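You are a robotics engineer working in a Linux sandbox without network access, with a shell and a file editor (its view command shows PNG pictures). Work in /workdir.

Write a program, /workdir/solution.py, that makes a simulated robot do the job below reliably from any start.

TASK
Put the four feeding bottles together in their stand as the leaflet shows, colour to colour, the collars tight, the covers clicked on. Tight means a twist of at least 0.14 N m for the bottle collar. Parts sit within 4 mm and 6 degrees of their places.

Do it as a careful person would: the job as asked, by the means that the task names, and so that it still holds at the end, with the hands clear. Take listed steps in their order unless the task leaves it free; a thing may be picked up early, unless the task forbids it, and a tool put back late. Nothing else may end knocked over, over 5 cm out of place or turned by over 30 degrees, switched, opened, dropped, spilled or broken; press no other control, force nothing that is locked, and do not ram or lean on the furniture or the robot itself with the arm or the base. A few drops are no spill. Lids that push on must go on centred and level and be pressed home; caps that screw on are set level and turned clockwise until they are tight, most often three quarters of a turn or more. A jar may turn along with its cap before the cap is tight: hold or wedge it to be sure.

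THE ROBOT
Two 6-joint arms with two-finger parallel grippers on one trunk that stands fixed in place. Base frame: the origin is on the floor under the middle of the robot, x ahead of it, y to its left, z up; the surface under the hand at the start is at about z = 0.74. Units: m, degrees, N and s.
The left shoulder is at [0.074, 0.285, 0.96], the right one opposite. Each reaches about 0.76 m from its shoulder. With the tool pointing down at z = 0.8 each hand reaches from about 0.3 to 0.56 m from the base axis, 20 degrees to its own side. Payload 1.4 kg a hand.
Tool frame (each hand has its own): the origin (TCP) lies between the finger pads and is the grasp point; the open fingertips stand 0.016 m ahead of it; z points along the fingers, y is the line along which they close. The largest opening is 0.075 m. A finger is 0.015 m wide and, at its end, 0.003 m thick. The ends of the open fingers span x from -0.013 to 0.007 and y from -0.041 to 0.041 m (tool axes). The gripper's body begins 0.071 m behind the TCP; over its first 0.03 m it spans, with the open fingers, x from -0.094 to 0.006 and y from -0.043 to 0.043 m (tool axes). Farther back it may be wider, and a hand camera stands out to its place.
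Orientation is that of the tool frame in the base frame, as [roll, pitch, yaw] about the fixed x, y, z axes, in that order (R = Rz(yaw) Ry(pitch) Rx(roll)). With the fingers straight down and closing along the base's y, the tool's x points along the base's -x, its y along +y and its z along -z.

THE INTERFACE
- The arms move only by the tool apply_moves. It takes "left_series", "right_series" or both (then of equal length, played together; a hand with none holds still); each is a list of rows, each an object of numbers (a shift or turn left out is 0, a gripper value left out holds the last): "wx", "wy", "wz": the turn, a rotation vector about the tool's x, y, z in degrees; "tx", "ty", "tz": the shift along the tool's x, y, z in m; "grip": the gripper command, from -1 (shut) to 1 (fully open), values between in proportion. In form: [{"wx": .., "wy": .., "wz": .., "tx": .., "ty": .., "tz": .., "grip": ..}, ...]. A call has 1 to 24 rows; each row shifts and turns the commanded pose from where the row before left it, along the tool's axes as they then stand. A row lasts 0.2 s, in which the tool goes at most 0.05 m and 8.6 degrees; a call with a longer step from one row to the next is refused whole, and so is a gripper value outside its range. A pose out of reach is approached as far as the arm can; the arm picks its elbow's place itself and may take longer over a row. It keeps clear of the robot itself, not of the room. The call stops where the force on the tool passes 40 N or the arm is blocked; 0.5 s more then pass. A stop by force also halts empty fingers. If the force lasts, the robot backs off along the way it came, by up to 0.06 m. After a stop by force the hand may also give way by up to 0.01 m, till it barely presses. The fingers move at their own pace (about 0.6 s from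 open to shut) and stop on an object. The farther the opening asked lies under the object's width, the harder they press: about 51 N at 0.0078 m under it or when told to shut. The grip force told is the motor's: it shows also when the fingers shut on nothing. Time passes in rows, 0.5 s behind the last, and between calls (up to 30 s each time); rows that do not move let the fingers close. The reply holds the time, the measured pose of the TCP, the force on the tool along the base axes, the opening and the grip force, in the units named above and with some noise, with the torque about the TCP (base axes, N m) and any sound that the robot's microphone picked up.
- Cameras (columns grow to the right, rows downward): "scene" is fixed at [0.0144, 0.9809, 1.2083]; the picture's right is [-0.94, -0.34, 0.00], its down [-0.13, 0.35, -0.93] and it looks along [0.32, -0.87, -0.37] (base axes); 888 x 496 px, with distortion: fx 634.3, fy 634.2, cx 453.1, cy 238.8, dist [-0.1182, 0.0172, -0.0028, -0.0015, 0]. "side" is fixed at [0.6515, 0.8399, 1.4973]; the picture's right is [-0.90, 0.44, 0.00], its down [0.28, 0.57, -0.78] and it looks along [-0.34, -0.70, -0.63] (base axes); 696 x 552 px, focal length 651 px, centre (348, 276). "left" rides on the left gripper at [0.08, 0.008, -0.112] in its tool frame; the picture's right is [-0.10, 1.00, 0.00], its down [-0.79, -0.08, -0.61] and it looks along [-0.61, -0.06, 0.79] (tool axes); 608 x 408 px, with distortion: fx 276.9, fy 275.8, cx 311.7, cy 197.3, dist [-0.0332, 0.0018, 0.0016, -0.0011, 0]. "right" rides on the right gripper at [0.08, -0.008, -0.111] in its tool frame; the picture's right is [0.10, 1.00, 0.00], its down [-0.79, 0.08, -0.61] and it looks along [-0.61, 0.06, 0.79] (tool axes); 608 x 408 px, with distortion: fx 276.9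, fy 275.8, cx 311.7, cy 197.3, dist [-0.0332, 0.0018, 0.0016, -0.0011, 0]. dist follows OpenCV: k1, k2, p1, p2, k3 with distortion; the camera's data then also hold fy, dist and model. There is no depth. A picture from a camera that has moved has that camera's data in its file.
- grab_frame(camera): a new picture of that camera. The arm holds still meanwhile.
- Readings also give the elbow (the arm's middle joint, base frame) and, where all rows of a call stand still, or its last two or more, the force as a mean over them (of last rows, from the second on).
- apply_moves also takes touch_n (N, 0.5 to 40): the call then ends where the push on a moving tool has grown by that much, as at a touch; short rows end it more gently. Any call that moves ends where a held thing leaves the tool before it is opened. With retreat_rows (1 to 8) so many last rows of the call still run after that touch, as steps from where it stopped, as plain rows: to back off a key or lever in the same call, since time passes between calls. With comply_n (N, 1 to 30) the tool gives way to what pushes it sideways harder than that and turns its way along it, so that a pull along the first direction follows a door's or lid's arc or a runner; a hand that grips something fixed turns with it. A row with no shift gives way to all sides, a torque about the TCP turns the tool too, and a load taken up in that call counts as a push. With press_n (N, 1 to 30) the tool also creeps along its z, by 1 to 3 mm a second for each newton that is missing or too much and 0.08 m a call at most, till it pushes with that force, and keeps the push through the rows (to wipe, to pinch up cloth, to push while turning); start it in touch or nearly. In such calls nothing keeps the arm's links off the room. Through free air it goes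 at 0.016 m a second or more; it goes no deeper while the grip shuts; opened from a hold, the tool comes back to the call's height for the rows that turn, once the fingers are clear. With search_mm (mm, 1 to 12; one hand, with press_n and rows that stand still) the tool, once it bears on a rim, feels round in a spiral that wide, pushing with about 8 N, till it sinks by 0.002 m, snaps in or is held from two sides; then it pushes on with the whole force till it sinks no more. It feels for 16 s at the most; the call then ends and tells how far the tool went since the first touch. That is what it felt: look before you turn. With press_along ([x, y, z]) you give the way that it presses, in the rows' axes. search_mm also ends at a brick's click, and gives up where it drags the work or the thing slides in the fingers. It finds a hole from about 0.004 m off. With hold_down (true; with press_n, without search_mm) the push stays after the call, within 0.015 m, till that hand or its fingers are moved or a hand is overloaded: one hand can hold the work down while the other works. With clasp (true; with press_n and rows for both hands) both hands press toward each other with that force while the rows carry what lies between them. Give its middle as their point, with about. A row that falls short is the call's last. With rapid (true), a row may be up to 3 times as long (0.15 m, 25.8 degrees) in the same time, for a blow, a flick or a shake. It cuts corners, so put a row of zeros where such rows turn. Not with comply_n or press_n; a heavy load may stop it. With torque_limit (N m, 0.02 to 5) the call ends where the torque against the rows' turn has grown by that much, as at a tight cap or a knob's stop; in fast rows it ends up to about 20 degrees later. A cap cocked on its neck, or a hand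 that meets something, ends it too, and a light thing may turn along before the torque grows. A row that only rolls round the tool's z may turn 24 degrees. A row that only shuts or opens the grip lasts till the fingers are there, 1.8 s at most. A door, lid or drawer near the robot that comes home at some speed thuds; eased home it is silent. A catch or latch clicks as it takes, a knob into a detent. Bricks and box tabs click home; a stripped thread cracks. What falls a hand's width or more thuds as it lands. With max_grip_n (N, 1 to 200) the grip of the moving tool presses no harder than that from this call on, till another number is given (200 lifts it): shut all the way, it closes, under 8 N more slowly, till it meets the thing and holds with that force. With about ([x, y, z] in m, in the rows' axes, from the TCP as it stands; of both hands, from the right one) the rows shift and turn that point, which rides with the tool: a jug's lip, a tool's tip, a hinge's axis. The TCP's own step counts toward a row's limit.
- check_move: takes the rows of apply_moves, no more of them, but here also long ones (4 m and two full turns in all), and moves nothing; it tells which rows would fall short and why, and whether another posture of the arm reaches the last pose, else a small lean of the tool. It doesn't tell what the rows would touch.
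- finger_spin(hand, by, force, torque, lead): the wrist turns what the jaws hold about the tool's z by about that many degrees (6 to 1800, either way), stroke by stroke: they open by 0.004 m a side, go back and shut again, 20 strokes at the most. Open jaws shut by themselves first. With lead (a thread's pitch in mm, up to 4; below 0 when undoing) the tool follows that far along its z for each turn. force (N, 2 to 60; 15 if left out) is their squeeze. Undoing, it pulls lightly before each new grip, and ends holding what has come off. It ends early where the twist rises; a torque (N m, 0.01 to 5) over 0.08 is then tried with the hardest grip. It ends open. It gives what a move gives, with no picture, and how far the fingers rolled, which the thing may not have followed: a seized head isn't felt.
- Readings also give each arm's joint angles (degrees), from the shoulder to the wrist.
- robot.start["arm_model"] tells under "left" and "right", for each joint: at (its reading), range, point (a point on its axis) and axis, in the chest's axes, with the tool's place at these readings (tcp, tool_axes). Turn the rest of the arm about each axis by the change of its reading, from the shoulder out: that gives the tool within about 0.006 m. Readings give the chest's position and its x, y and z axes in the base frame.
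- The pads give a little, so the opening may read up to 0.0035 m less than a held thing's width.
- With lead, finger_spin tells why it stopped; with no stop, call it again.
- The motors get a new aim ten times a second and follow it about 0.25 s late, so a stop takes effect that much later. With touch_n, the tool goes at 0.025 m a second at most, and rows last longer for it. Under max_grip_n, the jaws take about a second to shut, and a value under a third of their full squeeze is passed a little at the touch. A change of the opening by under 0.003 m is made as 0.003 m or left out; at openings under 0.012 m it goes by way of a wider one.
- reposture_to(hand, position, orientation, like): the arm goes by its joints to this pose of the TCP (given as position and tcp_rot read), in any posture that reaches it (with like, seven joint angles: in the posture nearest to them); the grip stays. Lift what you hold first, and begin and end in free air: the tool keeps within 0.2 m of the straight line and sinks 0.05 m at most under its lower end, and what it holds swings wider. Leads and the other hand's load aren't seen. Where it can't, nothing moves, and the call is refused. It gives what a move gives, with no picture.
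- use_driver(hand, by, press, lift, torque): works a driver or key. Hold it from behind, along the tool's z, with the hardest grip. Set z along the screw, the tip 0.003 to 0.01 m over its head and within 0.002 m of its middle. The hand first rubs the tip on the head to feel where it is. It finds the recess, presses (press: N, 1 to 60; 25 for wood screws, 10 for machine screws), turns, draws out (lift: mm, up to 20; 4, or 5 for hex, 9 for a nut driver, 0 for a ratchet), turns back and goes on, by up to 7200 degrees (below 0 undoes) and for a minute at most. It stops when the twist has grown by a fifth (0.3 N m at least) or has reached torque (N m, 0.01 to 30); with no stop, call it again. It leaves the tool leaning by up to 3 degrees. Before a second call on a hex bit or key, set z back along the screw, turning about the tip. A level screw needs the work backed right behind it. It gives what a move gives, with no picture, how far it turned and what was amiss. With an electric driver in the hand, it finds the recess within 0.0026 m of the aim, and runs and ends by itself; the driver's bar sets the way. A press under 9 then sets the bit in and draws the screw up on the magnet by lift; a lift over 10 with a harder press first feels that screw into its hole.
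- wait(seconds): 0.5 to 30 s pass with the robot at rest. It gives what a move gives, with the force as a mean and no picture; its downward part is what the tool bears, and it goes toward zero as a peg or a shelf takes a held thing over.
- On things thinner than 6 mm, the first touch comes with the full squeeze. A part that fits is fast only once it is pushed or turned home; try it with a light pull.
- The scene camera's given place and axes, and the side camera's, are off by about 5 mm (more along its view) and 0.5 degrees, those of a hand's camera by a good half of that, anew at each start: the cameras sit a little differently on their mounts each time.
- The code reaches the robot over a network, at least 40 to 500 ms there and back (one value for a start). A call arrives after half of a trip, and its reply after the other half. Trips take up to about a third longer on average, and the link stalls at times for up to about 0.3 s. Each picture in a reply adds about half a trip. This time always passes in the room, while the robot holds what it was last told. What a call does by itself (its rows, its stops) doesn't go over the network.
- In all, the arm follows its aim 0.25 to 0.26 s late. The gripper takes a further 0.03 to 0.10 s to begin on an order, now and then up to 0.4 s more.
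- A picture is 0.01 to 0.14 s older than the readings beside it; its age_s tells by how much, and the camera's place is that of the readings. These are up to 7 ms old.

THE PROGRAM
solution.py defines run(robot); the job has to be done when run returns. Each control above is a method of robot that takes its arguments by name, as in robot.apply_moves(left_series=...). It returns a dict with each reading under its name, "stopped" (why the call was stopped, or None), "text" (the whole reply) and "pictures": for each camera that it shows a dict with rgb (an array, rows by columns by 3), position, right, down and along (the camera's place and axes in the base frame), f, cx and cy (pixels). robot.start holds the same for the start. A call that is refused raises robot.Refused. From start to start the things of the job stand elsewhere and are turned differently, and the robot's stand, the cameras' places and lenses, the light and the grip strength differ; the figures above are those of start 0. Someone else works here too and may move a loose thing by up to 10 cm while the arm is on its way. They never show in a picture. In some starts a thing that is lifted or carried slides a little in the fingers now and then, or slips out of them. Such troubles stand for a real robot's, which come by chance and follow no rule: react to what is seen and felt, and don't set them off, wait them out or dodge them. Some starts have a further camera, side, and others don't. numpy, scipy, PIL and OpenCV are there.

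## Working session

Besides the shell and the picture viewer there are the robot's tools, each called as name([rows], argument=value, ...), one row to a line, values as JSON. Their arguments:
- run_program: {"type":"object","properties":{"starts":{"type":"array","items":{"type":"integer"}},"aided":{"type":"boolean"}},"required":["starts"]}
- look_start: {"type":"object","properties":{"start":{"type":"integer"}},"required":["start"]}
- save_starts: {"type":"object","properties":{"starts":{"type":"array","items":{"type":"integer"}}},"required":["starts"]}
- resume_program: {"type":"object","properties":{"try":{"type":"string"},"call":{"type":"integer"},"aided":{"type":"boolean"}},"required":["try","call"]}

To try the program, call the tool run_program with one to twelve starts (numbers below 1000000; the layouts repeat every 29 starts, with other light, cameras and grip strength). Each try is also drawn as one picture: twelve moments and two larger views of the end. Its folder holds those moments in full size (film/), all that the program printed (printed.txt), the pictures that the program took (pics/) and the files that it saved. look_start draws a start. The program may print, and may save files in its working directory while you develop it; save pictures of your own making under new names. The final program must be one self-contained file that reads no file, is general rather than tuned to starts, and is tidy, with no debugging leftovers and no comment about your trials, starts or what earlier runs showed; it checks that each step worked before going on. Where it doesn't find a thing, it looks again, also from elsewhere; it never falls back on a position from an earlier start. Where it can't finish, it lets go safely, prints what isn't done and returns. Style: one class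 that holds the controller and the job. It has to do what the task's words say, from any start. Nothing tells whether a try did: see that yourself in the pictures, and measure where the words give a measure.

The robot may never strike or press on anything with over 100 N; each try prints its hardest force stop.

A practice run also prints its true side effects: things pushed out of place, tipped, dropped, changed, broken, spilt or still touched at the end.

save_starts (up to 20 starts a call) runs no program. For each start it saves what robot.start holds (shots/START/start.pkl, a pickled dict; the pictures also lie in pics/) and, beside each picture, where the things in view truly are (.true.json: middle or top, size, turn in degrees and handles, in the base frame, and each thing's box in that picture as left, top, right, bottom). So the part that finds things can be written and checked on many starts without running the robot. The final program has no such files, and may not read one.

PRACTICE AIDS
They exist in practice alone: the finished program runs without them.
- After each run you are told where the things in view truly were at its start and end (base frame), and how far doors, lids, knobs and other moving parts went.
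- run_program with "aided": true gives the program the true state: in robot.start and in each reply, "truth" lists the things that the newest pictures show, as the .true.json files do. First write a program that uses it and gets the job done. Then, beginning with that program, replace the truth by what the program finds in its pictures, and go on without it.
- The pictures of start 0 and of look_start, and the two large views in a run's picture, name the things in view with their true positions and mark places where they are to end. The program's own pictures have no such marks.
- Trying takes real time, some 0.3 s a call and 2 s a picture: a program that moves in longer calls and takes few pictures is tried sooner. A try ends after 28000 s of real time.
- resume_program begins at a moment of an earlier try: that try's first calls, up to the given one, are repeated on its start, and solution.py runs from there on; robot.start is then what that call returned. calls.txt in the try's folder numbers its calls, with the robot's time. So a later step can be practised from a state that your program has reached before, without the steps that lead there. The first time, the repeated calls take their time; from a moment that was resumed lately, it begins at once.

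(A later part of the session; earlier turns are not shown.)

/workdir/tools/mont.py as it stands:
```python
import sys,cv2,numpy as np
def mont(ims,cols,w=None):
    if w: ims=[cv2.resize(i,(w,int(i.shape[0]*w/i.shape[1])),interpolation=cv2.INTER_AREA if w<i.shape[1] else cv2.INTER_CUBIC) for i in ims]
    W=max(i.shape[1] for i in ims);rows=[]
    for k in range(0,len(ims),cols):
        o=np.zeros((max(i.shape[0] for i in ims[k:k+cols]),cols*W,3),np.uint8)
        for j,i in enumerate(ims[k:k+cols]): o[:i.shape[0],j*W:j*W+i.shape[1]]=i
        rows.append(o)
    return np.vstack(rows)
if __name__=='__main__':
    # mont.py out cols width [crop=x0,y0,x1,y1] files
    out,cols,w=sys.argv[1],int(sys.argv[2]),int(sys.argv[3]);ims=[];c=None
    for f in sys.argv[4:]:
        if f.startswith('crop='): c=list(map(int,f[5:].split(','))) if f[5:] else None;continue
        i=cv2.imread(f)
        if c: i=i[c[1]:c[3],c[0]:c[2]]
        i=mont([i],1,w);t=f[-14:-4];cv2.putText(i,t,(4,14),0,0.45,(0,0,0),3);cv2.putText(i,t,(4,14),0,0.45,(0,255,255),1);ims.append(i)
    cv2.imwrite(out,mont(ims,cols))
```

```bash
cd /workdir; ls; wc -l src/*.py; cat /tmp/ov.py
```

```text
cal1.pkl
cal2.pkl
cal_0.pkl
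cal_3.pkl
cal_8.pkl
lib
pics
runs
shots
solution.py
src
start0
tools
v
  118 src/a_head.py
  205 src/b_geom.py
  176 src/c_vis.py
  387 src/d_see.py
  214 src/e_move.py
  130 src/f_survey.py
  102 src/g_plan.py
  153 src/h_handle.py
  313 src/i_job.py
 1798 total
import sys;sys.path.insert(0,'/workdir/lib');sys.path.insert(0,'/workdir/tools')
from dev import *
from mont import mont
os.chdir('/tmp')
ims=[]
for s,cam,h in [(0,'scene','left'),(0,'side','left'),(0,'side','right'),(3,'scene','left'),(5,'scene','left'),(8,'scene','left')]:
    st=pickle.load(open(f'/workdir/shots/{s}/start.pkl','rb'))
    if cam not in st['pictures']: continue
    class Rb: start=st
    J=Dev(Rb());v=make_view(st['pictures'][cam],0);q=J.joints(h)
    pts,tool=true_arm(h,J.arms[h].state,q)
    c,r=J.balls(h,q[None],.075);c=c[0]
    k=4;u0=project(v,pts[3]).astype(int);x0,y0=np.clip(u0-[75,70],0,v.size-150)
    im=cv2.resize(np.clip(255*(v.rgb[y0:y0+150,x0:x0+150,::-1]/255)**.55,0,255).astype(np.uint8),None,fx=k,fy=k,interpolation=cv2.INTER_CUBIC)
    for cc,rr in zip(c,r):
        if rr>.02:
            u=(project(v,cc)-[x0,y0]+.5)*k;cv2.circle(im,tuple(u.astype(int)),int(rr*v.focal[0]/((cc-v.pose[:3,3])@v.pose[:3,2])*k),(0,255,0),1)
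    x4=(tool[:3,:3]@turn(2,-q[5]))[:,0]
    for d in np.arange(-.12,.061,.02):
        u=(project(v,pts[3]+d*x4)-[x0,y0]+.5)*k;cv2.circle(im,tuple(u.astype(int)),3,(0,0,255) if abs(d)>1e-6 else (255,255,0),-1)
    cv2.putText(im,f'{s} {cam} {h} q6 {q[5]/DEG:.0f}',(5,20),0,.6,(0,255,255),2);ims.append(im)
cv2.imwrite('/workdir/v/a.jpg',mont(ims,3))
```

View /workdir/v/a.jpg

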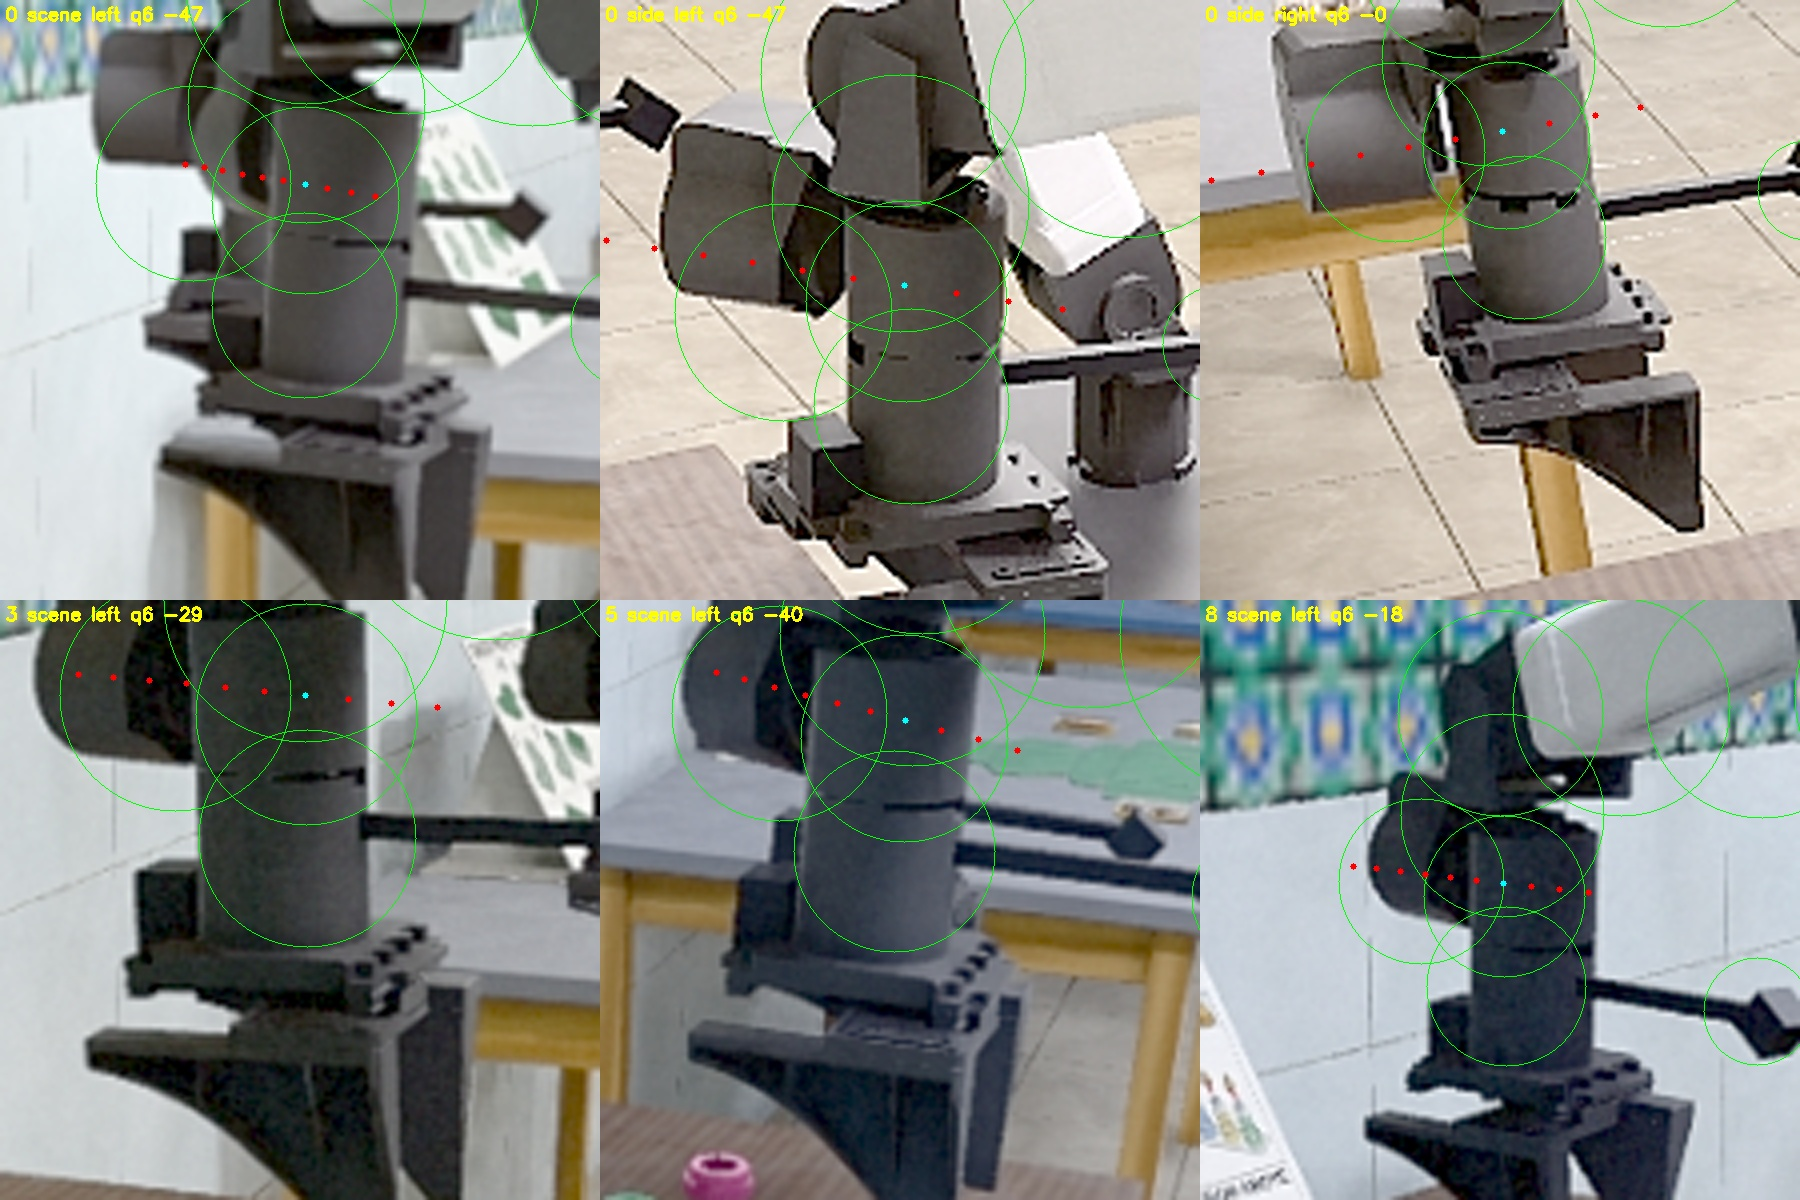

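```bash
cd /workdir; cat src/a_head.py src/b_geom.py
```

```text
"""Puts four feeding bottles together in their stand.

Every part is a turned shape. The hand cameras find the parts by colour and outline, and one Kalman
filter keeps their poses together with the errors of the arms' readings. Each part is then picked
up, measured in the fingers, fitted and checked, in the order of the leaflet.
"""
from types import SimpleNamespace as Record

import cv2
import numpy as np
from scipy.spatial.transform import Rotation

DEG = np.pi / 180
UP = np.array([0.0, 0.0, 1.0])
TABLE = 0.74

# The robot. Joint angles are counted so that both arms have the same equations.
SIDE = {"left": 1, "right": -1}
LINKS = np.array([0.264, 0.2522, 0.0741])
SHOULDER_OFFSET = 0.02
ELBOW_STRAIGHT = 13.76 * DEG
WRIST_TO_TCP = np.array([0.0443, 0.0, 0.166])
JOINT_LOW = np.array([-125, -80, 26, -86, -80, -117]) * DEG
JOINT_HIGH = np.array([125, 110, 165, 87, 80, 117]) * DEG
JOINT_STIFFNESS = np.array([80, 80, 80, 10, 10, 10])  # N m per radian
JOINT_LAG = np.array([0.14, 0.33, 0.33, 0.28, 0.19, 0.18]) * DEG  # how far friction holds a joint behind its aim
JOINT_GIVE = np.array([0, 0.05, 0.1, 0.5, 1.5, 0]) * DEG  # per N m of the arm's own weight
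FULL_GAP = 0.075
PINCH = np.array([0.002, 0.0, 0.009])  # the middle of the fingers' ends
FINGERTIP = np.array([0.002, 0.0, 0.016])
# Cuts through a finger: z, least x, greatest x and thickness, in the tool frame.
FINGER = np.array([[15, -3, 7.5, 2], [8, -7, 7.5, 3], [0, -13, 7.5, 3.5], [-14, -25, 8, 6.5],
                   [-28, -35, 8, 13], [-47, -50, 8, 22], [-62, -92, 8, 23]]) / 1000
# Balls (x, y, z, radius) that fill the gripper's body, the wrist and the camera.
HAND = np.array([[x, y, -85, 17] for x in (-79, -56, -32, -9) for y in (-28, 0, 28)]
                + [[-44, 0, -120, 36], [-44, 0, -160, 36], [-90, 0, -165, 38], [5, 0, -140, 14],
                   [30, 0, -135, 12], [55, 0, -130, 12], [85, 0, -118, 23]]) / 1000

# An arm's share of the filter's state, with the spread expected of each entry.
BASE_SHIFT, BASE_TURN, OFFSET, DRIFT = slice(0, 3), slice(3, 6), slice(6, 12), slice(12, 18)
GIVE, MOUNT_SHIFT, MOUNT_TURN = slice(18, 20), slice(20, 23), slice(23, 26)
ARM_SPREAD = np.r_[0.012, 0.005, 0.006, np.array([0.4, 0.8, 0.4, 0.4, 0.6, 0.7, 3.5, 3, 3]) * DEG,
                   np.array([0.05, 0.05, 0.07, 0.12, 0.12, 0.1]) * DEG, 0.3, 0.3,
                   0.003, 0.003, 0.004, np.full(3, 0.3 * DEG)]
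ARM_SIZE = len(ARM_SPREAD)

# The parts: profiles (radius, height) in mm, and the circles that show on them.
COLOURS = ("pink", "blue", "yellow", "green")
PROFILES = {kind: np.array([(0, points[0][1])] + points + [(0, points[-1][1])]) / 1000 for kind, points in {
    "ring": [(30.6, 6.5), (31.1, 35.7)],
    "bottle": [(20.4, 0), (25.1, 4.5), (25.3, 39.4), (25.3, 93.5), (17.5, 109), (18.5, 113.2),
               (17.9, 122.8), (17.3, 123.6)],
    "vent": [(4.4, 0), (4.6, 63), (13.4, 75.3), (13.5, 88.8), (17.1, 89.2), (17.3, 91.4),
             (11.3, 91.8), (7.2, 97.5)],
    "teat": [(16.7, 0), (17.4, 2.1), (14.6, 2.6), (13.6, 14.4), (11.6, 18.9), (10, 21.5), (6.4, 27),
             (5.2, 37.5), (2.4, 40)],
    "collar": [(23.8, 0), (24.1, 10.3), (22.5, 13.9), (20, 21.1)],
    "cover": [(24.7, 0), (24.6, 23.6), (21.6, 37.5), (17, 49.1), (13.7, 50.9)],
}.items()}
RIM, HOLE, LABEL_FOOT, LABEL_TOP = range(4)
LABEL = (0.0394, 0.0935)
CIRCLES = {"collar": [(0.0138, 0.021, HOLE)],
           "bottle": [(0.0253, LABEL[0], LABEL_FOOT), (0.0253, LABEL[1], LABEL_TOP)]}
# Hue from and to, saturation from and to, least chroma, least brightness. Two paints look deeper in the shade.
PAINTS = [("pink", 305, 350, 0.22, 2, 22, 0), ("blue", 204, 235, 0.52, 2, 22, 0),
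          ("green", 100, 156, 0.33, 2, 20, 0),
          ("yellow", 29, 68, 0.33, 2, 48, 0), ("yellow", 33, 60, 0.66, 2, 21, 0),
          ("pale blue", 186, 221, 0.11, 0.56, 14, 65), ("pale blue", 183, 209, 0.35, 2, 13, 25)]
PAINTED_MIDDLE = {"ring": 0.022, "bottle": 0.066, "vent": 0.064, "teat": 0.014, "collar": 0.01, "cover": 0.025}
# How far a part's axis leans from upright when it rests on the table; first the usual way, then on its side.
RESTING_TILTS = {"ring": [0], "bottle": [0, 90], "vent": [82], "teat": [0, 109], "collar": [0, 88, 180],
                 "cover": [0, 92, 180]}
# Cylinders (radius, from height, to height) that enclose each part.
HULLS = {kind: np.array(cylinders) / 1000 for kind, cylinders in {
    "ring": [(31, 0, 36)], "bottle": [(25.3, 0, 102), (20, 102, 124)],
    "vent": [(4.6, 0, 66), (13.5, 68, 97), (17.3, 89, 92)], "teat": [(17.4, 0, 3), (14.5, 3, 20), (8, 20, 40)],
    "collar": [(24, 0, 21)], "cover": [(24.7, 0, 30), (22.5, 30, 51)], "post": [(10, 0, 45)]}.items()}
# Grips: where along the axis, the width there, the opening to come with, and by how much the fingers stop short
# to reach farther. Parts are fitted with the first grip; the others are for moving them out of awkward places.
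GRIPS = {kind: [Record(**dict(zip(("height", "width", "opening", "short"), np.divide(grip, 1000)))) for grip in grips]
         for kind, grips in {
    "bottle": [(83, 50, 68, 0), (55, 50, 60, 0), (117, 36, 48, 0)],
    "vent": [(90, 34, 47, 0), (80, 27, 38, 0), (80, 27, 38, 7), (58, 9, 22, 0), (36, 9, 22, 0)],
    "teat": [(15, 28, 46, 0), (32, 11, 24, 0), (32, 11, 24, 5)],
    "collar": [(11, 48, 64, 0), (11, 48, 56, 0), (10, 47, 58, 7), (9, 46, 58, 13)],
    "cover": [(20, 49, 66, 0), (38, 43, 53, 0), (42, 40, 52, 6), (44, 38, 50, 9)]}.items()}
# How each part is handled, in the leaflet's order: the grip force, the best angle between its axis and the tool,
# the heights to pause at over its seat, the push to set it down with, the height from which it may be let go,
# the seat's height over the bottle's foot, and where along its axis the part rests on the seat.
HANDLING = {kind: Record(**dict(zip("force lean pauses press proud seat rim".split(), row))) for kind, row in {
    "bottle": (30, 15, (0.05, 0.035), 1.5, 0.008, 0.0, 0.0),
    "vent": (20, 65, (0.105, 0.04), 0, 0.018, 0.034, 0.089),
    "teat": (6, 15, (0.035, 0.015), 0, 0.0085, 0.126, 0.0),
    "collar": (25, 10, (0.062, 0.03), 4.5, 0.008, 0.1145, 0.0),
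    "cover": (10, 10, (0.06, 0.03), 3, 0.008, 0.122, 0.0)}.items()}
# Shifts in the hand's level axes to try in turn when a part catches on a rim.
NUDGES = np.array([[0, 0, 0], [0, 0, 0], [2, 0, 0], [-2, 0, 0], [0, 2, 0], [0, -2, 0]]) / 1000
SQUASH = {"teat": 0.2, "cover": 0.055}  # how much narrower these get in the fingers
TIGHT_SEAT = 0.111
TIGHT_TORQUE = 0.25
WEDGE = 9 * DEG
MOST_SETBACKS = 9
MOST_KNOCKS = 6
LEANS = np.r_[-180:180:5, 42.5:70:5] * DEG
SPINS = np.arange(0, 360, 10) * DEG
STANDOFF = 0.065

# The left hand's views of the table, mirrored for the right: x and y looked at, azimuth, tilt, distance.
SURVEY = [(0.42, 0.05, -70, 5, 0.39), (0.40, -0.10, -75, 20, 0.42), (0.26, 0.12, -90, 0, 0.38),
          (0.40, 0.30, -90, 0, 0.39), (0.56, 0.15, -25, 25, 0.42), (0.62, 0.10, -30, 42, 0.48),
          (0.58, 0.42, 10, 22, 0.42), (0.34, 0.42, 25, 0, 0.39), (0.40, 0.58, 85, 15, 0.42),
          (0.40, 0.36, 90, 5, 0.39), (0.36, 0.22, 55, 2, 0.37), (0.33, -0.02, -95, 32, 0.42)]
# The fixtures: half the length and half the depth of their footprints.
STAND, RACK, LEAFLET = (0.18, 0.044), (0.118, 0.028), (0.21, 0.03)
PLATE = 0.008
DETOUR = 1.5
RESTING_COST = 0.8
TIGHT_SPOT = 20  # the cost of a pose in which the hand may brush something


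# ---------------------------------------------------------------- geometry

def norm(v):
    return np.linalg.norm(v, axis=-1)


def unit(v):
    return v / (norm(v)[..., None] + 1e-12)


def ramp(x, low, high):
    return np.clip((x - low) / (high - low), 0, 1)


def heading(angle):
    return np.stack([np.cos(angle), np.sin(angle), 0 * angle], -1)


def turn(axis, angle):
    """Rotation matrices about the coordinate axis of that number."""
    i, j = (axis + 1) % 3, (axis + 2) % 3
    rot = np.zeros(np.shape(angle) + (3, 3))
    rot[..., axis, axis] = 1
    rot[..., i, i] = rot[..., j, j] = np.cos(angle)
    rot[..., j, i] = np.sin(angle)
    rot[..., i, j] = -rot[..., j, i]
    return rot


def rotation(vector):
    return Rotation.from_rotvec(np.array(vector)).as_matrix()


def rotation_vector(rot):
    return Rotation.from_matrix(rot).as_rotvec()


def axes_round(axis):
    """A rotation matrix whose z is the given axis and whose y is level, or nearly."""
    y = unit(np.cross(axis, UP if abs(axis[2]) < 0.9 else [1, 0, 0]))
    return np.stack([np.cross(y, axis), y, axis], 1)


def axes_at(tilts):
    """Axes that lean from upright by these angles (degrees), all the way round."""
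    return [np.sin(tilt) * heading(azimuth) + np.cos(tilt) * UP for tilt in np.multiply(tilts, DEG)
            for azimuth in np.linspace(0, 2 * np.pi, max(1, round(24 * np.sin(tilt))), endpoint=False)]


def angle_between(one, other):
    return np.arctan2(norm(np.cross(one, other)), one @ other)


def make_pose(position, rot):
    pose = np.zeros(np.broadcast_shapes(np.shape(position)[:-1], np.shape(rot)[:-2]) + (4, 4))
    pose[..., :3, :3], pose[..., :3, 3], pose[..., 3, 3] = rot, position, 1
    return pose


def shifted(pose, shift):
    return make_pose(pose[..., :3, 3] + shift, pose[..., :3, :3])


def between(start, end, share):
    """Poses on the straight way from one pose to another."""
    swing = rotation_vector(end[:3, :3] @ start[:3, :3].T)
    return make_pose(start[:3, 3] + share * (end - start)[:3, 3], rotation(share * swing) @ start[:3, :3])


def steps_between(start, end, shift, swing):
    """Poses that lead straight to the end, in steps no longer than this shift and this turn."""
    angle = norm(rotation_vector(end[:3, :3] @ start[:3, :3].T))
    count = int(max(norm((end - start)[:3, 3]) / shift, angle / swing)) + 1
    return between(start, end, np.arange(1, count + 1)[:, None] / count)


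def carry(pose, points):
    """Points given in a frame, expressed outside it."""
    return points @ np.swapaxes(pose[..., :3, :3], -1, -2) + pose[..., None, :3, 3]


def outside_by(beyond):
    """The distance from a box-like shape, given how far a point lies beyond each pair of its faces."""
    return norm(np.maximum(beyond, 0)) + np.minimum(beyond.max(-1), 0)


def from_box(points, pose, half):
    return outside_by(np.abs((points - pose[:3, 3]) @ pose[:3, :3]) - half)


def swung(pose, pivot, vectors):
    """A pose turned about a point by each of these rotation vectors."""
    rot = rotation(vectors)
    return make_pose(pivot - rot @ pivot, rot) @ pose


def aligned(pose, foot, axis, new_foot, new_axis):
    """A pose that goes along with a part from one place to another."""
    swing = unit(np.cross(axis, new_axis)) * angle_between(axis, new_axis)
    return shifted(swung(pose, foot, swing), new_foot - foot)


def poses_round(place, axis, leans, point):
    """Tool poses that have a point of the tool at a place, for each lean from an axis and each spin round it."""
    rot = axes_round(axis) @ turn(2, SPINS) @ turn(1, np.pi - leans)[:, None]
    return make_pose(place - rot @ point, rot)


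def way_out(pose, grip):
    """The way along which a hand comes to a grip: along its fingers, but from above if it has to stretch."""
    return unit(-pose[..., :3, 2] + (grip.short > 0) * pose[..., 2:3, 0] * pose[..., :3, 0])


def tool_pose(position, azimuth, tilt, roll=0):
    """The tool pointing down, tilted towards an azimuth and rolled about its z (degrees)."""
    return make_pose(position, turn(2, azimuth * DEG) @ turn(1, np.pi - tilt * DEG) @ turn(2, roll * DEG))


# ---------------------------------------------------------------- kinematics

def other_hand(hand):
    return next(name for name in SIDE if name != hand)


def arm_base(hand):
    return np.array([0.06, 0.3 * SIDE[hand], 0.96])


def forward(q):
    """Shoulder, elbow, forearm's end and wrist, and the tool's pose, all from the arm's base."""
    swing = turn(2, q[..., 0])
    lean = np.cumsum(q[..., 1:4], -1) - [0, ELBOW_STRAIGHT, 0]
    links = LINKS[:, None] * np.stack([np.sin(lean), 0 * lean, np.cos(lean)], -1)
    points = np.cumsum(np.concatenate([0 * links[..., :1, :], links], -2), -2) + [SHOULDER_OFFSET, 0, 0]
    points = points @ np.swapaxes(swing, -1, -2)
    rot = swing @ turn(1, lean[..., 2]) @ turn(0, q[..., 4]) @ turn(2, q[..., 5])
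    return points, make_pose(points[..., 3, :] + rot @ WRIST_TO_TCP, rot)


def inverse(pose):
    """Joint angles for a tool pose given from the arm's base; out of reach, the elbow is straight."""
    wrist = pose[..., :3, 3] - pose[..., :3, :3] @ WRIST_TO_TCP
    swing = np.arctan2(wrist[..., 1], wrist[..., 0])
    rot = turn(2, -swing) @ pose[..., :3, :3]
    pitch = np.arctan2(rot[..., 0, 2], rot[..., 2, 2]) % (2 * np.pi)
    out = norm(wrist[..., :2]) - SHOULDER_OFFSET - LINKS[2] * np.sin(pitch)
    up = wrist[..., 2] - LINKS[2] * np.cos(pitch)
    upper, fore = LINKS[:2]
    bend = np.arccos(np.clip((out ** 2 + up ** 2 - upper ** 2 - fore ** 2) / (2 * upper * fore), -1, 1))
    lift = np.arctan2(out, up) - np.arctan2(fore * np.sin(bend), upper + fore * np.cos(bend))
    elbow = bend + ELBOW_STRAIGHT
    return np.stack([swing, lift, elbow, pitch - lift - elbow, -np.arcsin(np.clip(rot[..., 1, 2], -1, 1)),
                     np.arctan2(rot[..., 1, 0], rot[..., 1, 1])], -1)


def joint_errors(state, q):
    """True minus read joint angles: fixed offsets, a drift, and the give under the arm's weight."""
    points, tool = forward(q)
    wrist, along = points[..., 3:, :], tool[..., None, :3, 2]
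    centres = np.concatenate([(points[..., :3, :] + points[..., 1:, :]) / 2, wrist + 0.065 * along], -2)
    weights = 9.8 * np.array([1.5, 1.0, 0.45, 1.1])
    across = heading(q[..., 0] + np.pi / 2)
    axes = [across] * 3 + [(tool[..., :3, :3] @ turn(2, -q[..., 5]))[..., 0]]
    sag = np.zeros(np.shape(q))
    for k, axis in enumerate(axes):
        moment = np.cross(UP, weights[k:] @ (centres[..., k:, :] - points[..., k:k + 1, :]))
        sag[..., k + 1] = JOINT_GIVE[k + 1] * (axis * moment).sum(-1)
    errors = state[..., OFFSET] + state[..., DRIFT] + sag
    errors[..., 3:5] += state[..., GIVE] * sag[..., 3:5]
    return errors


def yielding(q, point, force):
    """How far each joint's aim has to lead for a point of the tool to push with a force."""
    places = forward(q[..., None, :] + 1e-6 * np.eye(7, 6))[1][..., :3, :] @ np.r_[point, 1]
    work = (places * force[..., None, :]).sum(-1)
    return (work[..., :6] - work[..., 6:]) / 1e-6 * (1 / JOINT_STIFFNESS + JOINT_GIVE)


def parked(hand):
    return inverse(tool_pose([0.16, 0.22 * SIDE[hand], 0.06], 55 * SIDE[hand], 10))


def true_base(hand, state):
    return make_pose(arm_base(hand) + state[..., BASE_SHIFT], rotation(state[..., BASE_TURN]))


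def true_arm(hand, state, q):
    """Where the arm's joints and its tool truly are when the joints read q."""
    points, tool = forward(q + joint_errors(state, q + state[..., OFFSET]))
    base = true_base(hand, state)
    return carry(base, points), base @ tool


def joints_for(hand, state, pose):
    """The joint readings at which the tool truly has that pose."""
    q = inverse(np.linalg.inv(true_base(hand, state)) @ pose)
    return q - joint_errors(state, q - joint_errors(state, q) + state[OFFSET])


def read_pose(reply, hand):
    rot = Rotation.from_euler("xyz", reply[hand + "_tcp_rot"], degrees=True).as_matrix()
    return make_pose(np.array(reply[hand + "_position"]) - arm_base(hand), rot)
```

```bash
cd /workdir; cat src/e_move.py src/g_plan.py
```

```text
    # ------------------------------------------------------------ keeping clear

    def balls(self, hand, q, gap, load=None):
        """Balls (x, y, z, radius) that fill the arm, the hand and a held part, for each set of joint angles."""
        points, tool = true_arm(hand, self.arms[hand].state, q)
        local = [HAND]
        for z, near, far, thick in FINGER:
            radius = thick / 2
            for x in np.linspace(near + radius, far - radius, 3 if z > -0.05 else 4):
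                local.append([[x, side * (gap / 2 + radius), z, radius] for side in (1, -1)])
        if load:
            for radius, low, high in HULLS[load.kind]:
                heights = np.linspace(low, high, 2 + int((high - low) / max(radius, 0.012)))
                heights = np.clip(heights, min(low + radius * 0.6, high), max(high - radius * 0.6, low))
                local.append([[*(load.foot + height * load.axis), radius * 1.1] for height in heights])
        local = np.concatenate(local)
        shares = np.array([[0, 1, 0, 0], [0, 0.67, 0.33, 0], [0, 0.33, 0.67, 0], [0, 0, 1, 0], [0, 0, 0.4, 0.6]])
        centres = np.concatenate([carry(tool, local[:, :3]), shares @ points], -2)
        return centres, np.r_[local[:, 3], np.full(len(shares), 0.045)]

    def clearance(self, hand, q, other_q, gap, load=None, skip=()):
        """The least distance of the arm from the other arm and everything else, for each set of joint angles."""
        centres, radii = self.balls(hand, q, gap, load)
        low, high = centres.min((0, 1)) - 0.12, centres.max((0, 1)) + 0.12
        room = centres[..., 2] - TABLE + 0.003  # the table's height is known better than the rest
        things = [(part.kind, part.foot, part.axis) for part in self.parts
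                  if part.known and not part.hand and not any(part is other for other in skip)]
        for kind, foot, axis in things + self.posts:
            if (low - 0.06 < foot).all() and (foot < high + 0.06).all():
                near = norm(centres - foot) < 0.2
                offsets = centres[near] - foot
                along = offsets @ axis
                out = norm(offsets - along[:, None] * axis)
                for radius, start, end in HULLS[kind]:
                    beyond = np.stack([out - radius, np.maximum(start - along, along - end)], -1)
                    room[near] = np.minimum(room[near], outside_by(beyond))
        for box in self.fixtures():
            room = np.minimum(room, from_box(centres, *box))
        others, sizes = self.balls(other_hand(hand), other_q, FULL_GAP)
        for centre, size in zip(others, sizes):
            if size > 0.01 and (low < centre).all() and (centre < high).all():
                room = np.minimum(room, norm(centres - centre) - size - 0.01)
        return np.minimum((room - radii).min(-1), self.room_from_body(hand, q, gap))

    def room_from_body(self, hand, q, gap):
        """How far the camera and the fingertips keep from the robot's body as the robot reckons, by its readings."""
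        ends = carry(forward(q)[1], np.array([HAND[-1, :3], *(FINGERTIP + np.outer([-0.5, 0.5], [0, gap, 0]))]))
        trunk = from_box(ends + arm_base(hand), *self.boxes["robot"]) - [HAND[-1, 3], 0, 0]
        return np.minimum(trunk.min(-1) + 0.008, norm(ends[..., 0, :]) - 0.105)

    def headroom(self, hand, q):
        """How far the arm and its load keep above any loose part, wherever that may have been put."""
        centres, radii = self.balls(hand, q, self.gap(hand), self.arms[hand].held)
        bottles = any(part.kind == "bottle" and not part.fitted and not part.hand for part in self.parts)
        return (centres[..., 2] - radii).min(-1) - TABLE - (0.135 if bottles else 0.065)

    def costs(self, hand, poses, ways, gap, skip=()):
        """How awkward each pose is, with the straight way out of it; infinite where it can't be used."""
        cost = np.full(poses.shape[:-2], np.inf)
        rough = inverse(shifted(poses, -arm_base(hand)))
        usable = ((rough > JOINT_LOW - 5 * DEG) & (rough < JOINT_HIGH + 5 * DEG)).all(-1) & (poses[..., 2, 2] < 0.2)
        ways = np.broadcast_to(ways, cost.shape + (3,))[usable]
        path = shifted(poses[usable][:, None], np.array([[0], [0.2], [0.55], [1]]) * ways[:, None])
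        if len(path):
            q = self.solve(hand, path)
            margin = np.minimum(q - JOINT_LOW, JOINT_HIGH - q).min(1)
            each = 2 * np.exp(-margin / (6 * DEG)).sum(1) + 0.3 * np.abs(q[:, 0, 4])
            each += 4 * np.exp(-margin[:, 2] / (7 * DEG))  # a straight elbow leaves no reach for corrections
            each[margin.min(1) < 1.5 * DEG] = np.inf
            for k, weight in enumerate((1.0, 0.7, 0.7, 0.7)):
                left = np.isfinite(each)
                if left.any():
                    room = self.clearance(hand, q[left, k], parked(other_hand(hand)), gap, skip=skip)
                    each[left] += weight * (3 * np.exp(-room / 0.004) + 0.5 * np.exp(-room / 0.015))
                    each[left] += np.select([room > 0.002, room > -0.003], [0, TIGHT_SPOT], np.inf)
            cost[usable] = each
        return cost

    def route(self, hand, goal):
        """Joint angles to pass on a free way to the goal."""
        start, given = self.joints(hand), (self.joints(other_hand(hand)), self.gap(hand), self.arms[hand].held)
        ends = self.clearance(hand, np.array([start, goal]), *given)

        def safety(path):
            """The share of the wanted margin that a path keeps; near its ends less margin is wanted."""
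            q = np.concatenate([np.linspace(a, b, 2 + int(np.abs(b - a).max() / (2.5 * DEG)))
                                for a, b in zip(path, path[1:])])
            tcp, room = forward(q)[1][:, :3, 3], self.clearance(hand, q, *given)
            away = norm(tcp - tcp[[0, -1], None])
            shares = (room + 0.003 - np.minimum(ends, 0.01)[:, None]) / (0.3 * away + 1e-6)
            aside = norm((tcp - tcp[[0, -1], None])[..., :2]).min(0)
            low = (self.headroom(hand, q) < 0) & (aside > 0.08)
            return min(np.maximum(shares.max(0), room / 0.03).min(), 1 - 0.4 * low.any())

        def raised(q, rise):
            pose = forward(q)[1]
            pose = shifted(pose, rise * (UP - 0.4 * heading(q[0])))
            return np.clip(inverse(pose), JOINT_LOW, JOINT_HIGH)

        paths = [[start, raised(start, up), raised(goal, down), goal]
                 for up in (0, 0.05, 0.1, 0.16, 0.22) for down in (0, 0.05, 0.1, 0.16, 0.22)]
        for _ in range(150):
            path = paths[self.random.integers(25)]
            via = raised((start + goal) / 2 + self.random.normal(0, 15 * DEG, 6), self.random.uniform(0, 0.25))
            paths.append(path[:2] + [via] + path[2:])
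        best, safest = 0.15, None
        for tried, path in enumerate(sorted(paths, key=lambda path: norm(np.diff(path, axis=0)).sum())):
            share = safety(path)
            if share > best:
                best, safest = share, path
            if best >= 1 - tried / 150:
                break
        if safest is None:
            raise RuntimeError(f"the {hand} arm has no free way")
        return safest

    # ------------------------------------------------------------ moving

    def call(self, name, **arguments):
        self.reply = getattr(self.robot, name)(**arguments)
        self.heard += str(self.reply.get("heard") or "")
        return self.reply["stopped"] or ("it is out of reach" if "out of reach" in self.reply["text"] else None)

    def play(self, hand, path, leads=None, **options):
        """Moves through joint readings, aiming ahead by friction's lag and by the leads that a push needs.

        Returns why the robot stopped early, if it did.
        """
        arm = self.arms[hand]
        aims = [arm.aim]
        for q, lead in zip(path, np.zeros(len(path)) if leads is None else leads):
            full = np.sign(q - arm.q) * JOINT_LAG
            arm.q, arm.lag = q, full + (arm.lag - full) * np.exp(-np.abs(q - arm.q) / (0.2 * DEG))
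            aims.extend(steps_between(aims[-1], forward(q + arm.lag + lead)[1], 0.049, 8.5 * DEG))
        arm.aim, steps = aims[-1], np.linalg.inv(aims[:-1]) @ aims[1:]
        rows = [dict(zip(("tx", "ty", "tz", "wx", "wy", "wz"), row.tolist()))
                for row in np.c_[steps[:, :3, 3], rotation_vector(steps[:, :3, :3]) / DEG]]
        if norm(steps[-1, :3, 3]) > 0.012:
            rows.append({"tx": 0.0})  # time for the arm to catch up
        for first in range(0, len(rows), 24):
            if stopped := self.call("apply_moves", **{hand + "_series": rows[first:first + 24]}, **options):
                break
        if stopped or leads is None:  # most of a miss is put down to friction, the rest to the aim
            lag = np.clip(arm.lag + 0.75 * (arm.q - self.joints(hand)), -1.5 * JOINT_LAG, 1.5 * JOINT_LAG)
            arm.q, arm.lag = self.joints(hand), lag * (not stopped)
            arm.aim = forward(arm.q + arm.lag)[1]
        return stopped

    def go(self, hand, path):
        if stopped := self.play(hand, path):
            self.knocks += "force" in stopped or "blocked" in stopped
            raise RuntimeError(f"the {hand} arm was stopped: {stopped}")
        if norm((forward(path[-1])[1] - read_pose(self.reply, hand))[:3, 3]) > 0.035:
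            raise RuntimeError(f"the {hand} arm has not arrived")

    def glide(self, hand, pose, step=0.025):
        """Moves straight to a true pose."""
        start, end = forward(np.array([self.arms[hand].q, self.solve(hand, pose)]))[1]
        self.go(hand, np.clip(inverse(steps_between(start, end, step, 6 * DEG)), JOINT_LOW + DEG, JOINT_HIGH - DEG))

    def rise(self, hand, height):
        self.glide(hand, shifted(self.tool(hand), height * UP))

    def bear(self, hand, poses, point, forces, way=-UP, **options):
        """Moves through true poses while a point of the tool pushes that way with these forces."""
        q = self.solve(hand, np.broadcast_to(poses, (len(forces), 4, 4)))
        return self.play(hand, q, yielding(q, point, np.c_[forces] * way), **options)

    def ease(self, hand):
        """Takes the push off a hand without moving it."""
        self.arms[hand].q, self.arms[hand].lag = self.joints(hand), np.zeros(6)
        self.play(hand, [self.joints(hand)])

    def miss(self, hand, pose, point=PINCH):
        """How far a point of the tool is from where that pose has it, and by what angle the tool is off."""
        tool = self.tool(hand)
        return (pose - tool)[:3] @ np.r_[point, 1], norm(rotation_vector(pose[:3, :3] @ tool[:3, :3].T))

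    def settle(self, hand, pose, within=0.001, point=PINCH):
        """Repeats a straight move till the soft joints have got there, and backs off if something holds them up."""
        shifts = []
        for _ in range(7):
            shift, angle = self.miss(hand, pose, point)
            if norm(shift) < within and angle < 0.5 * DEG + 5 * within:
                break
            if len(shifts) > 1 and norm(shift) > 0.004 and norm(shift - shifts[-2]) < 0.3 * norm(shift):
                self.glide(hand, shifted(self.tool(hand), -2 * shift))
                raise RuntimeError(f"the {hand} hand does not get to its place")
            shifts.append(shift)
            self.glide(hand, pose)

    def travel(self, hand, q):
        """Goes to these joint angles by a free way."""
        corners, path = self.route(hand, q), []
        for start, goal in zip(corners, corners[1:]):
            fine = np.linspace(start, goal, 200)
            poses = forward(fine)[1]
            steps = np.linalg.inv(poses[:-1]) @ poses[1:]
            rows = np.cumsum(np.maximum(norm(steps[:, :3, 3]) / 0.042,
                                        norm(rotation_vector(steps[:, :3, :3])) / (7.5 * DEG)))
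            if rows[-1] > 0.01:
                count = int(rows[-1]) + 1
                path.extend(fine[1:][np.searchsorted(rows, np.arange(1, count + 1) / count * rows[-1] - 1e-9)])
        if path:
            self.go(hand, path)

    def set_gap(self, hand, gap, force=200):
        grip = float(np.clip(2 * gap / FULL_GAP - 1, -1, 1))
        self.call("apply_moves", **{hand + "_series": [{"grip": grip}]}, max_grip_n=force)

    def park(self, hand):
        if norm(parked(hand) - self.joints(hand)) > 10 * DEG:
            self.travel(hand, parked(hand))

    # ------------------------------------------------------------ planning

    def grasps(self, hand, part, grip, place=None, way=None, leans=slice(None)):
        """For each angle between tool and part, the best tool pose that holds it at a place, and its cost.

        Without a place, the part is where it lies. The hand comes along the given way, or else as to pick it up.
        """
        foot, axis = place or self.where(part)
        poses = poses_round(foot + grip.height * axis, axis, LEANS, PINCH + [0, 0, grip.short])
        ways = STANDOFF * way_out(poses[leans], grip) if way is None else way
        cost = np.full(poses.shape[:2], np.inf)
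        cost[leans] = self.costs(hand, poses[leans], ways, grip.opening, [part] if place else [])
        return poses[np.arange(len(LEANS)), cost.argmin(1)], cost.min(1)

    def free_spots(self, part, near, tilt):
        """Places on the table for a part that rests at that tilt, the roomiest and nearest first."""
        low, high = self.work_area
        spots = np.array([[x, y, TABLE + 0.01] for x in np.arange(low[0], high[0], 0.03)
                          for y in np.arange(low[1], high[1], 0.03)])
        room = np.full(len(spots), 0.12)
        for other in self.parts:
            if other.known and not other.hand and other is not part:
                for share in (0, 1):
                    end = other.foot + share * PROFILES[other.kind][-1, 1] * other.axis
                    size = {"ring": 0.075, "bottle": 0.05}.get(other.kind, 0.025)
                    room = np.minimum(room, norm((spots - end)[:, :2]) - size)
        for box in self.fixtures():
            room = np.minimum(room, from_box(spots, *box))
        length = PROFILES[part.kind][-1, 1] * (tilt > 0)
        reach = np.minimum(*(norm((spots - arm_base(hand))[:, :2]) for hand in SIDE))
        merit = np.where(room > max(0.04, 0.01 + length / 2),
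                         room - 0.25 * norm((spots - near)[:, :2]) - np.maximum(reach - 0.5, 0), -np.inf)
        while np.isfinite(merit.max()):
            spot = spots[merit.argmax()] * [1, 1, 0]
            merit[norm((spots - spot)[:, :2]) < 0.05] = -np.inf
            for axis in axes_at([tilt])[::3]:
                yield spot + (TABLE + resting_height(part.kind, axis)) * UP - length / 2 * axis * [1, 1, 0], axis

    def plan(self, part, aside=False):
        """How to bring a part to its seat, or only aside to a spot from which it can be brought there.

        Gives the cost, the hand, the grip, the pose to pick it in, and a spot if it is to be set down first.
        """
        how, usual, best = HANDLING[part.kind], GRIPS[part.kind][0], Record(cost=np.inf)
        awkward = ((np.abs(LEANS) / DEG - how.lean) / 50) ** 2 + 0.5 * (LEANS < 0)
        seat = part.ring.foot + (PLATE + how.seat) * UP, UP
        fits = {hand: self.grasps(hand, part, usual, seat, how.pauses[0] * UP)[1] + awkward for hand in SIDE}
        if aside and min(cost.min() for cost in fits.values()) > TIGHT_SPOT:  # its seat is not free yet
            fits = {hand: awkward for hand in SIDE}
        picks = [(hand, grip, *self.grasps(hand, part, grip)) for hand in SIDE for grip in GRIPS[part.kind]]
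        for hand, grip, _, cost in picks:
            cost += sum(1.5 * (np.abs(LEANS - old.lean) < 6 * DEG) for old in part.failed
                        if old.hand == hand and old.grip == grip)

        def consider(hand, grip, poses, total, spot):
            if total.min() < best.cost:
                vars(best).update(cost=total.min(), hand=hand, grip=grip, pose=poses[total.argmin()],
                                  lean=LEANS[total.argmin()], spot=spot)

        for hand, grip, poses, cost in picks:
            if grip is usual and not aside:
                consider(hand, grip, poses, cost + fits[hand], None)
        giver, _, _, cost = min(picks, key=lambda pick: pick[3].min())
        taker = min(fits, key=lambda hand: fits[hand].min())
        enough = cost.min() + fits[taker].min() + DETOUR + 3 * RESTING_COST
        near = np.array([0.38, 0.12 * (SIDE[taker] + SIDE[giver]), TABLE])
        for tilt in RESTING_TILTS[part.kind][:2 if part.axis[2] < -0.4 else 1]:
            for tried, spot in enumerate(self.free_spots(part, near, tilt)):
                if best.cost <= enough + tried / 20 or tried > 80:
                    break
                onward = min((self.grasps(hand, part, usual, spot, leans=np.isfinite(cost))[1] + cost).min()
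                             for hand, cost in fits.items())
                for hand, grip, poses, cost in picks:
                    total = cost + DETOUR + onward + (grip is not usual) + (grip.short / 0.005) ** 2
                    if total.min() < best.cost:
                        total += self.grasps(hand, part, grip, spot, 0.03 * UP, np.isfinite(cost))[1]
                        consider(hand, grip, poses, total, spot)
        return best

    def pick_cost(self, part):
        return min(self.grasps(hand, part, grip)[1].min() for hand in SIDE for grip in GRIPS[part.kind])

    def in_the_way(self, other, part, cost):
        """Whether a part could be brought to its seat much more easily without another one."""
        if min(self.apart(other, part.ring.foot), self.apart(other, part.foot)) > 0.14:
            return False
        other.known = False
        easier = self.plan(part).cost < cost - TIGHT_SPOT / 2
        other.known = True
        return easier

    def walled_in(self, part):
        """Whether a loose part would be much harder to take with the stand full."""
        if from_box(part.foot, *self.stand()) > 0.15:
            return False
        posts, now = self.posts, self.pick_cost(part)
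        self.posts = posts + [(kind, ring.foot + (PLATE + HANDLING[kind].seat) * UP, UP)
                              for ring in self.rings for kind in ("bottle", "cover")]
        later = self.pick_cost(part)
        self.posts = posts
        return later > now + 4
```

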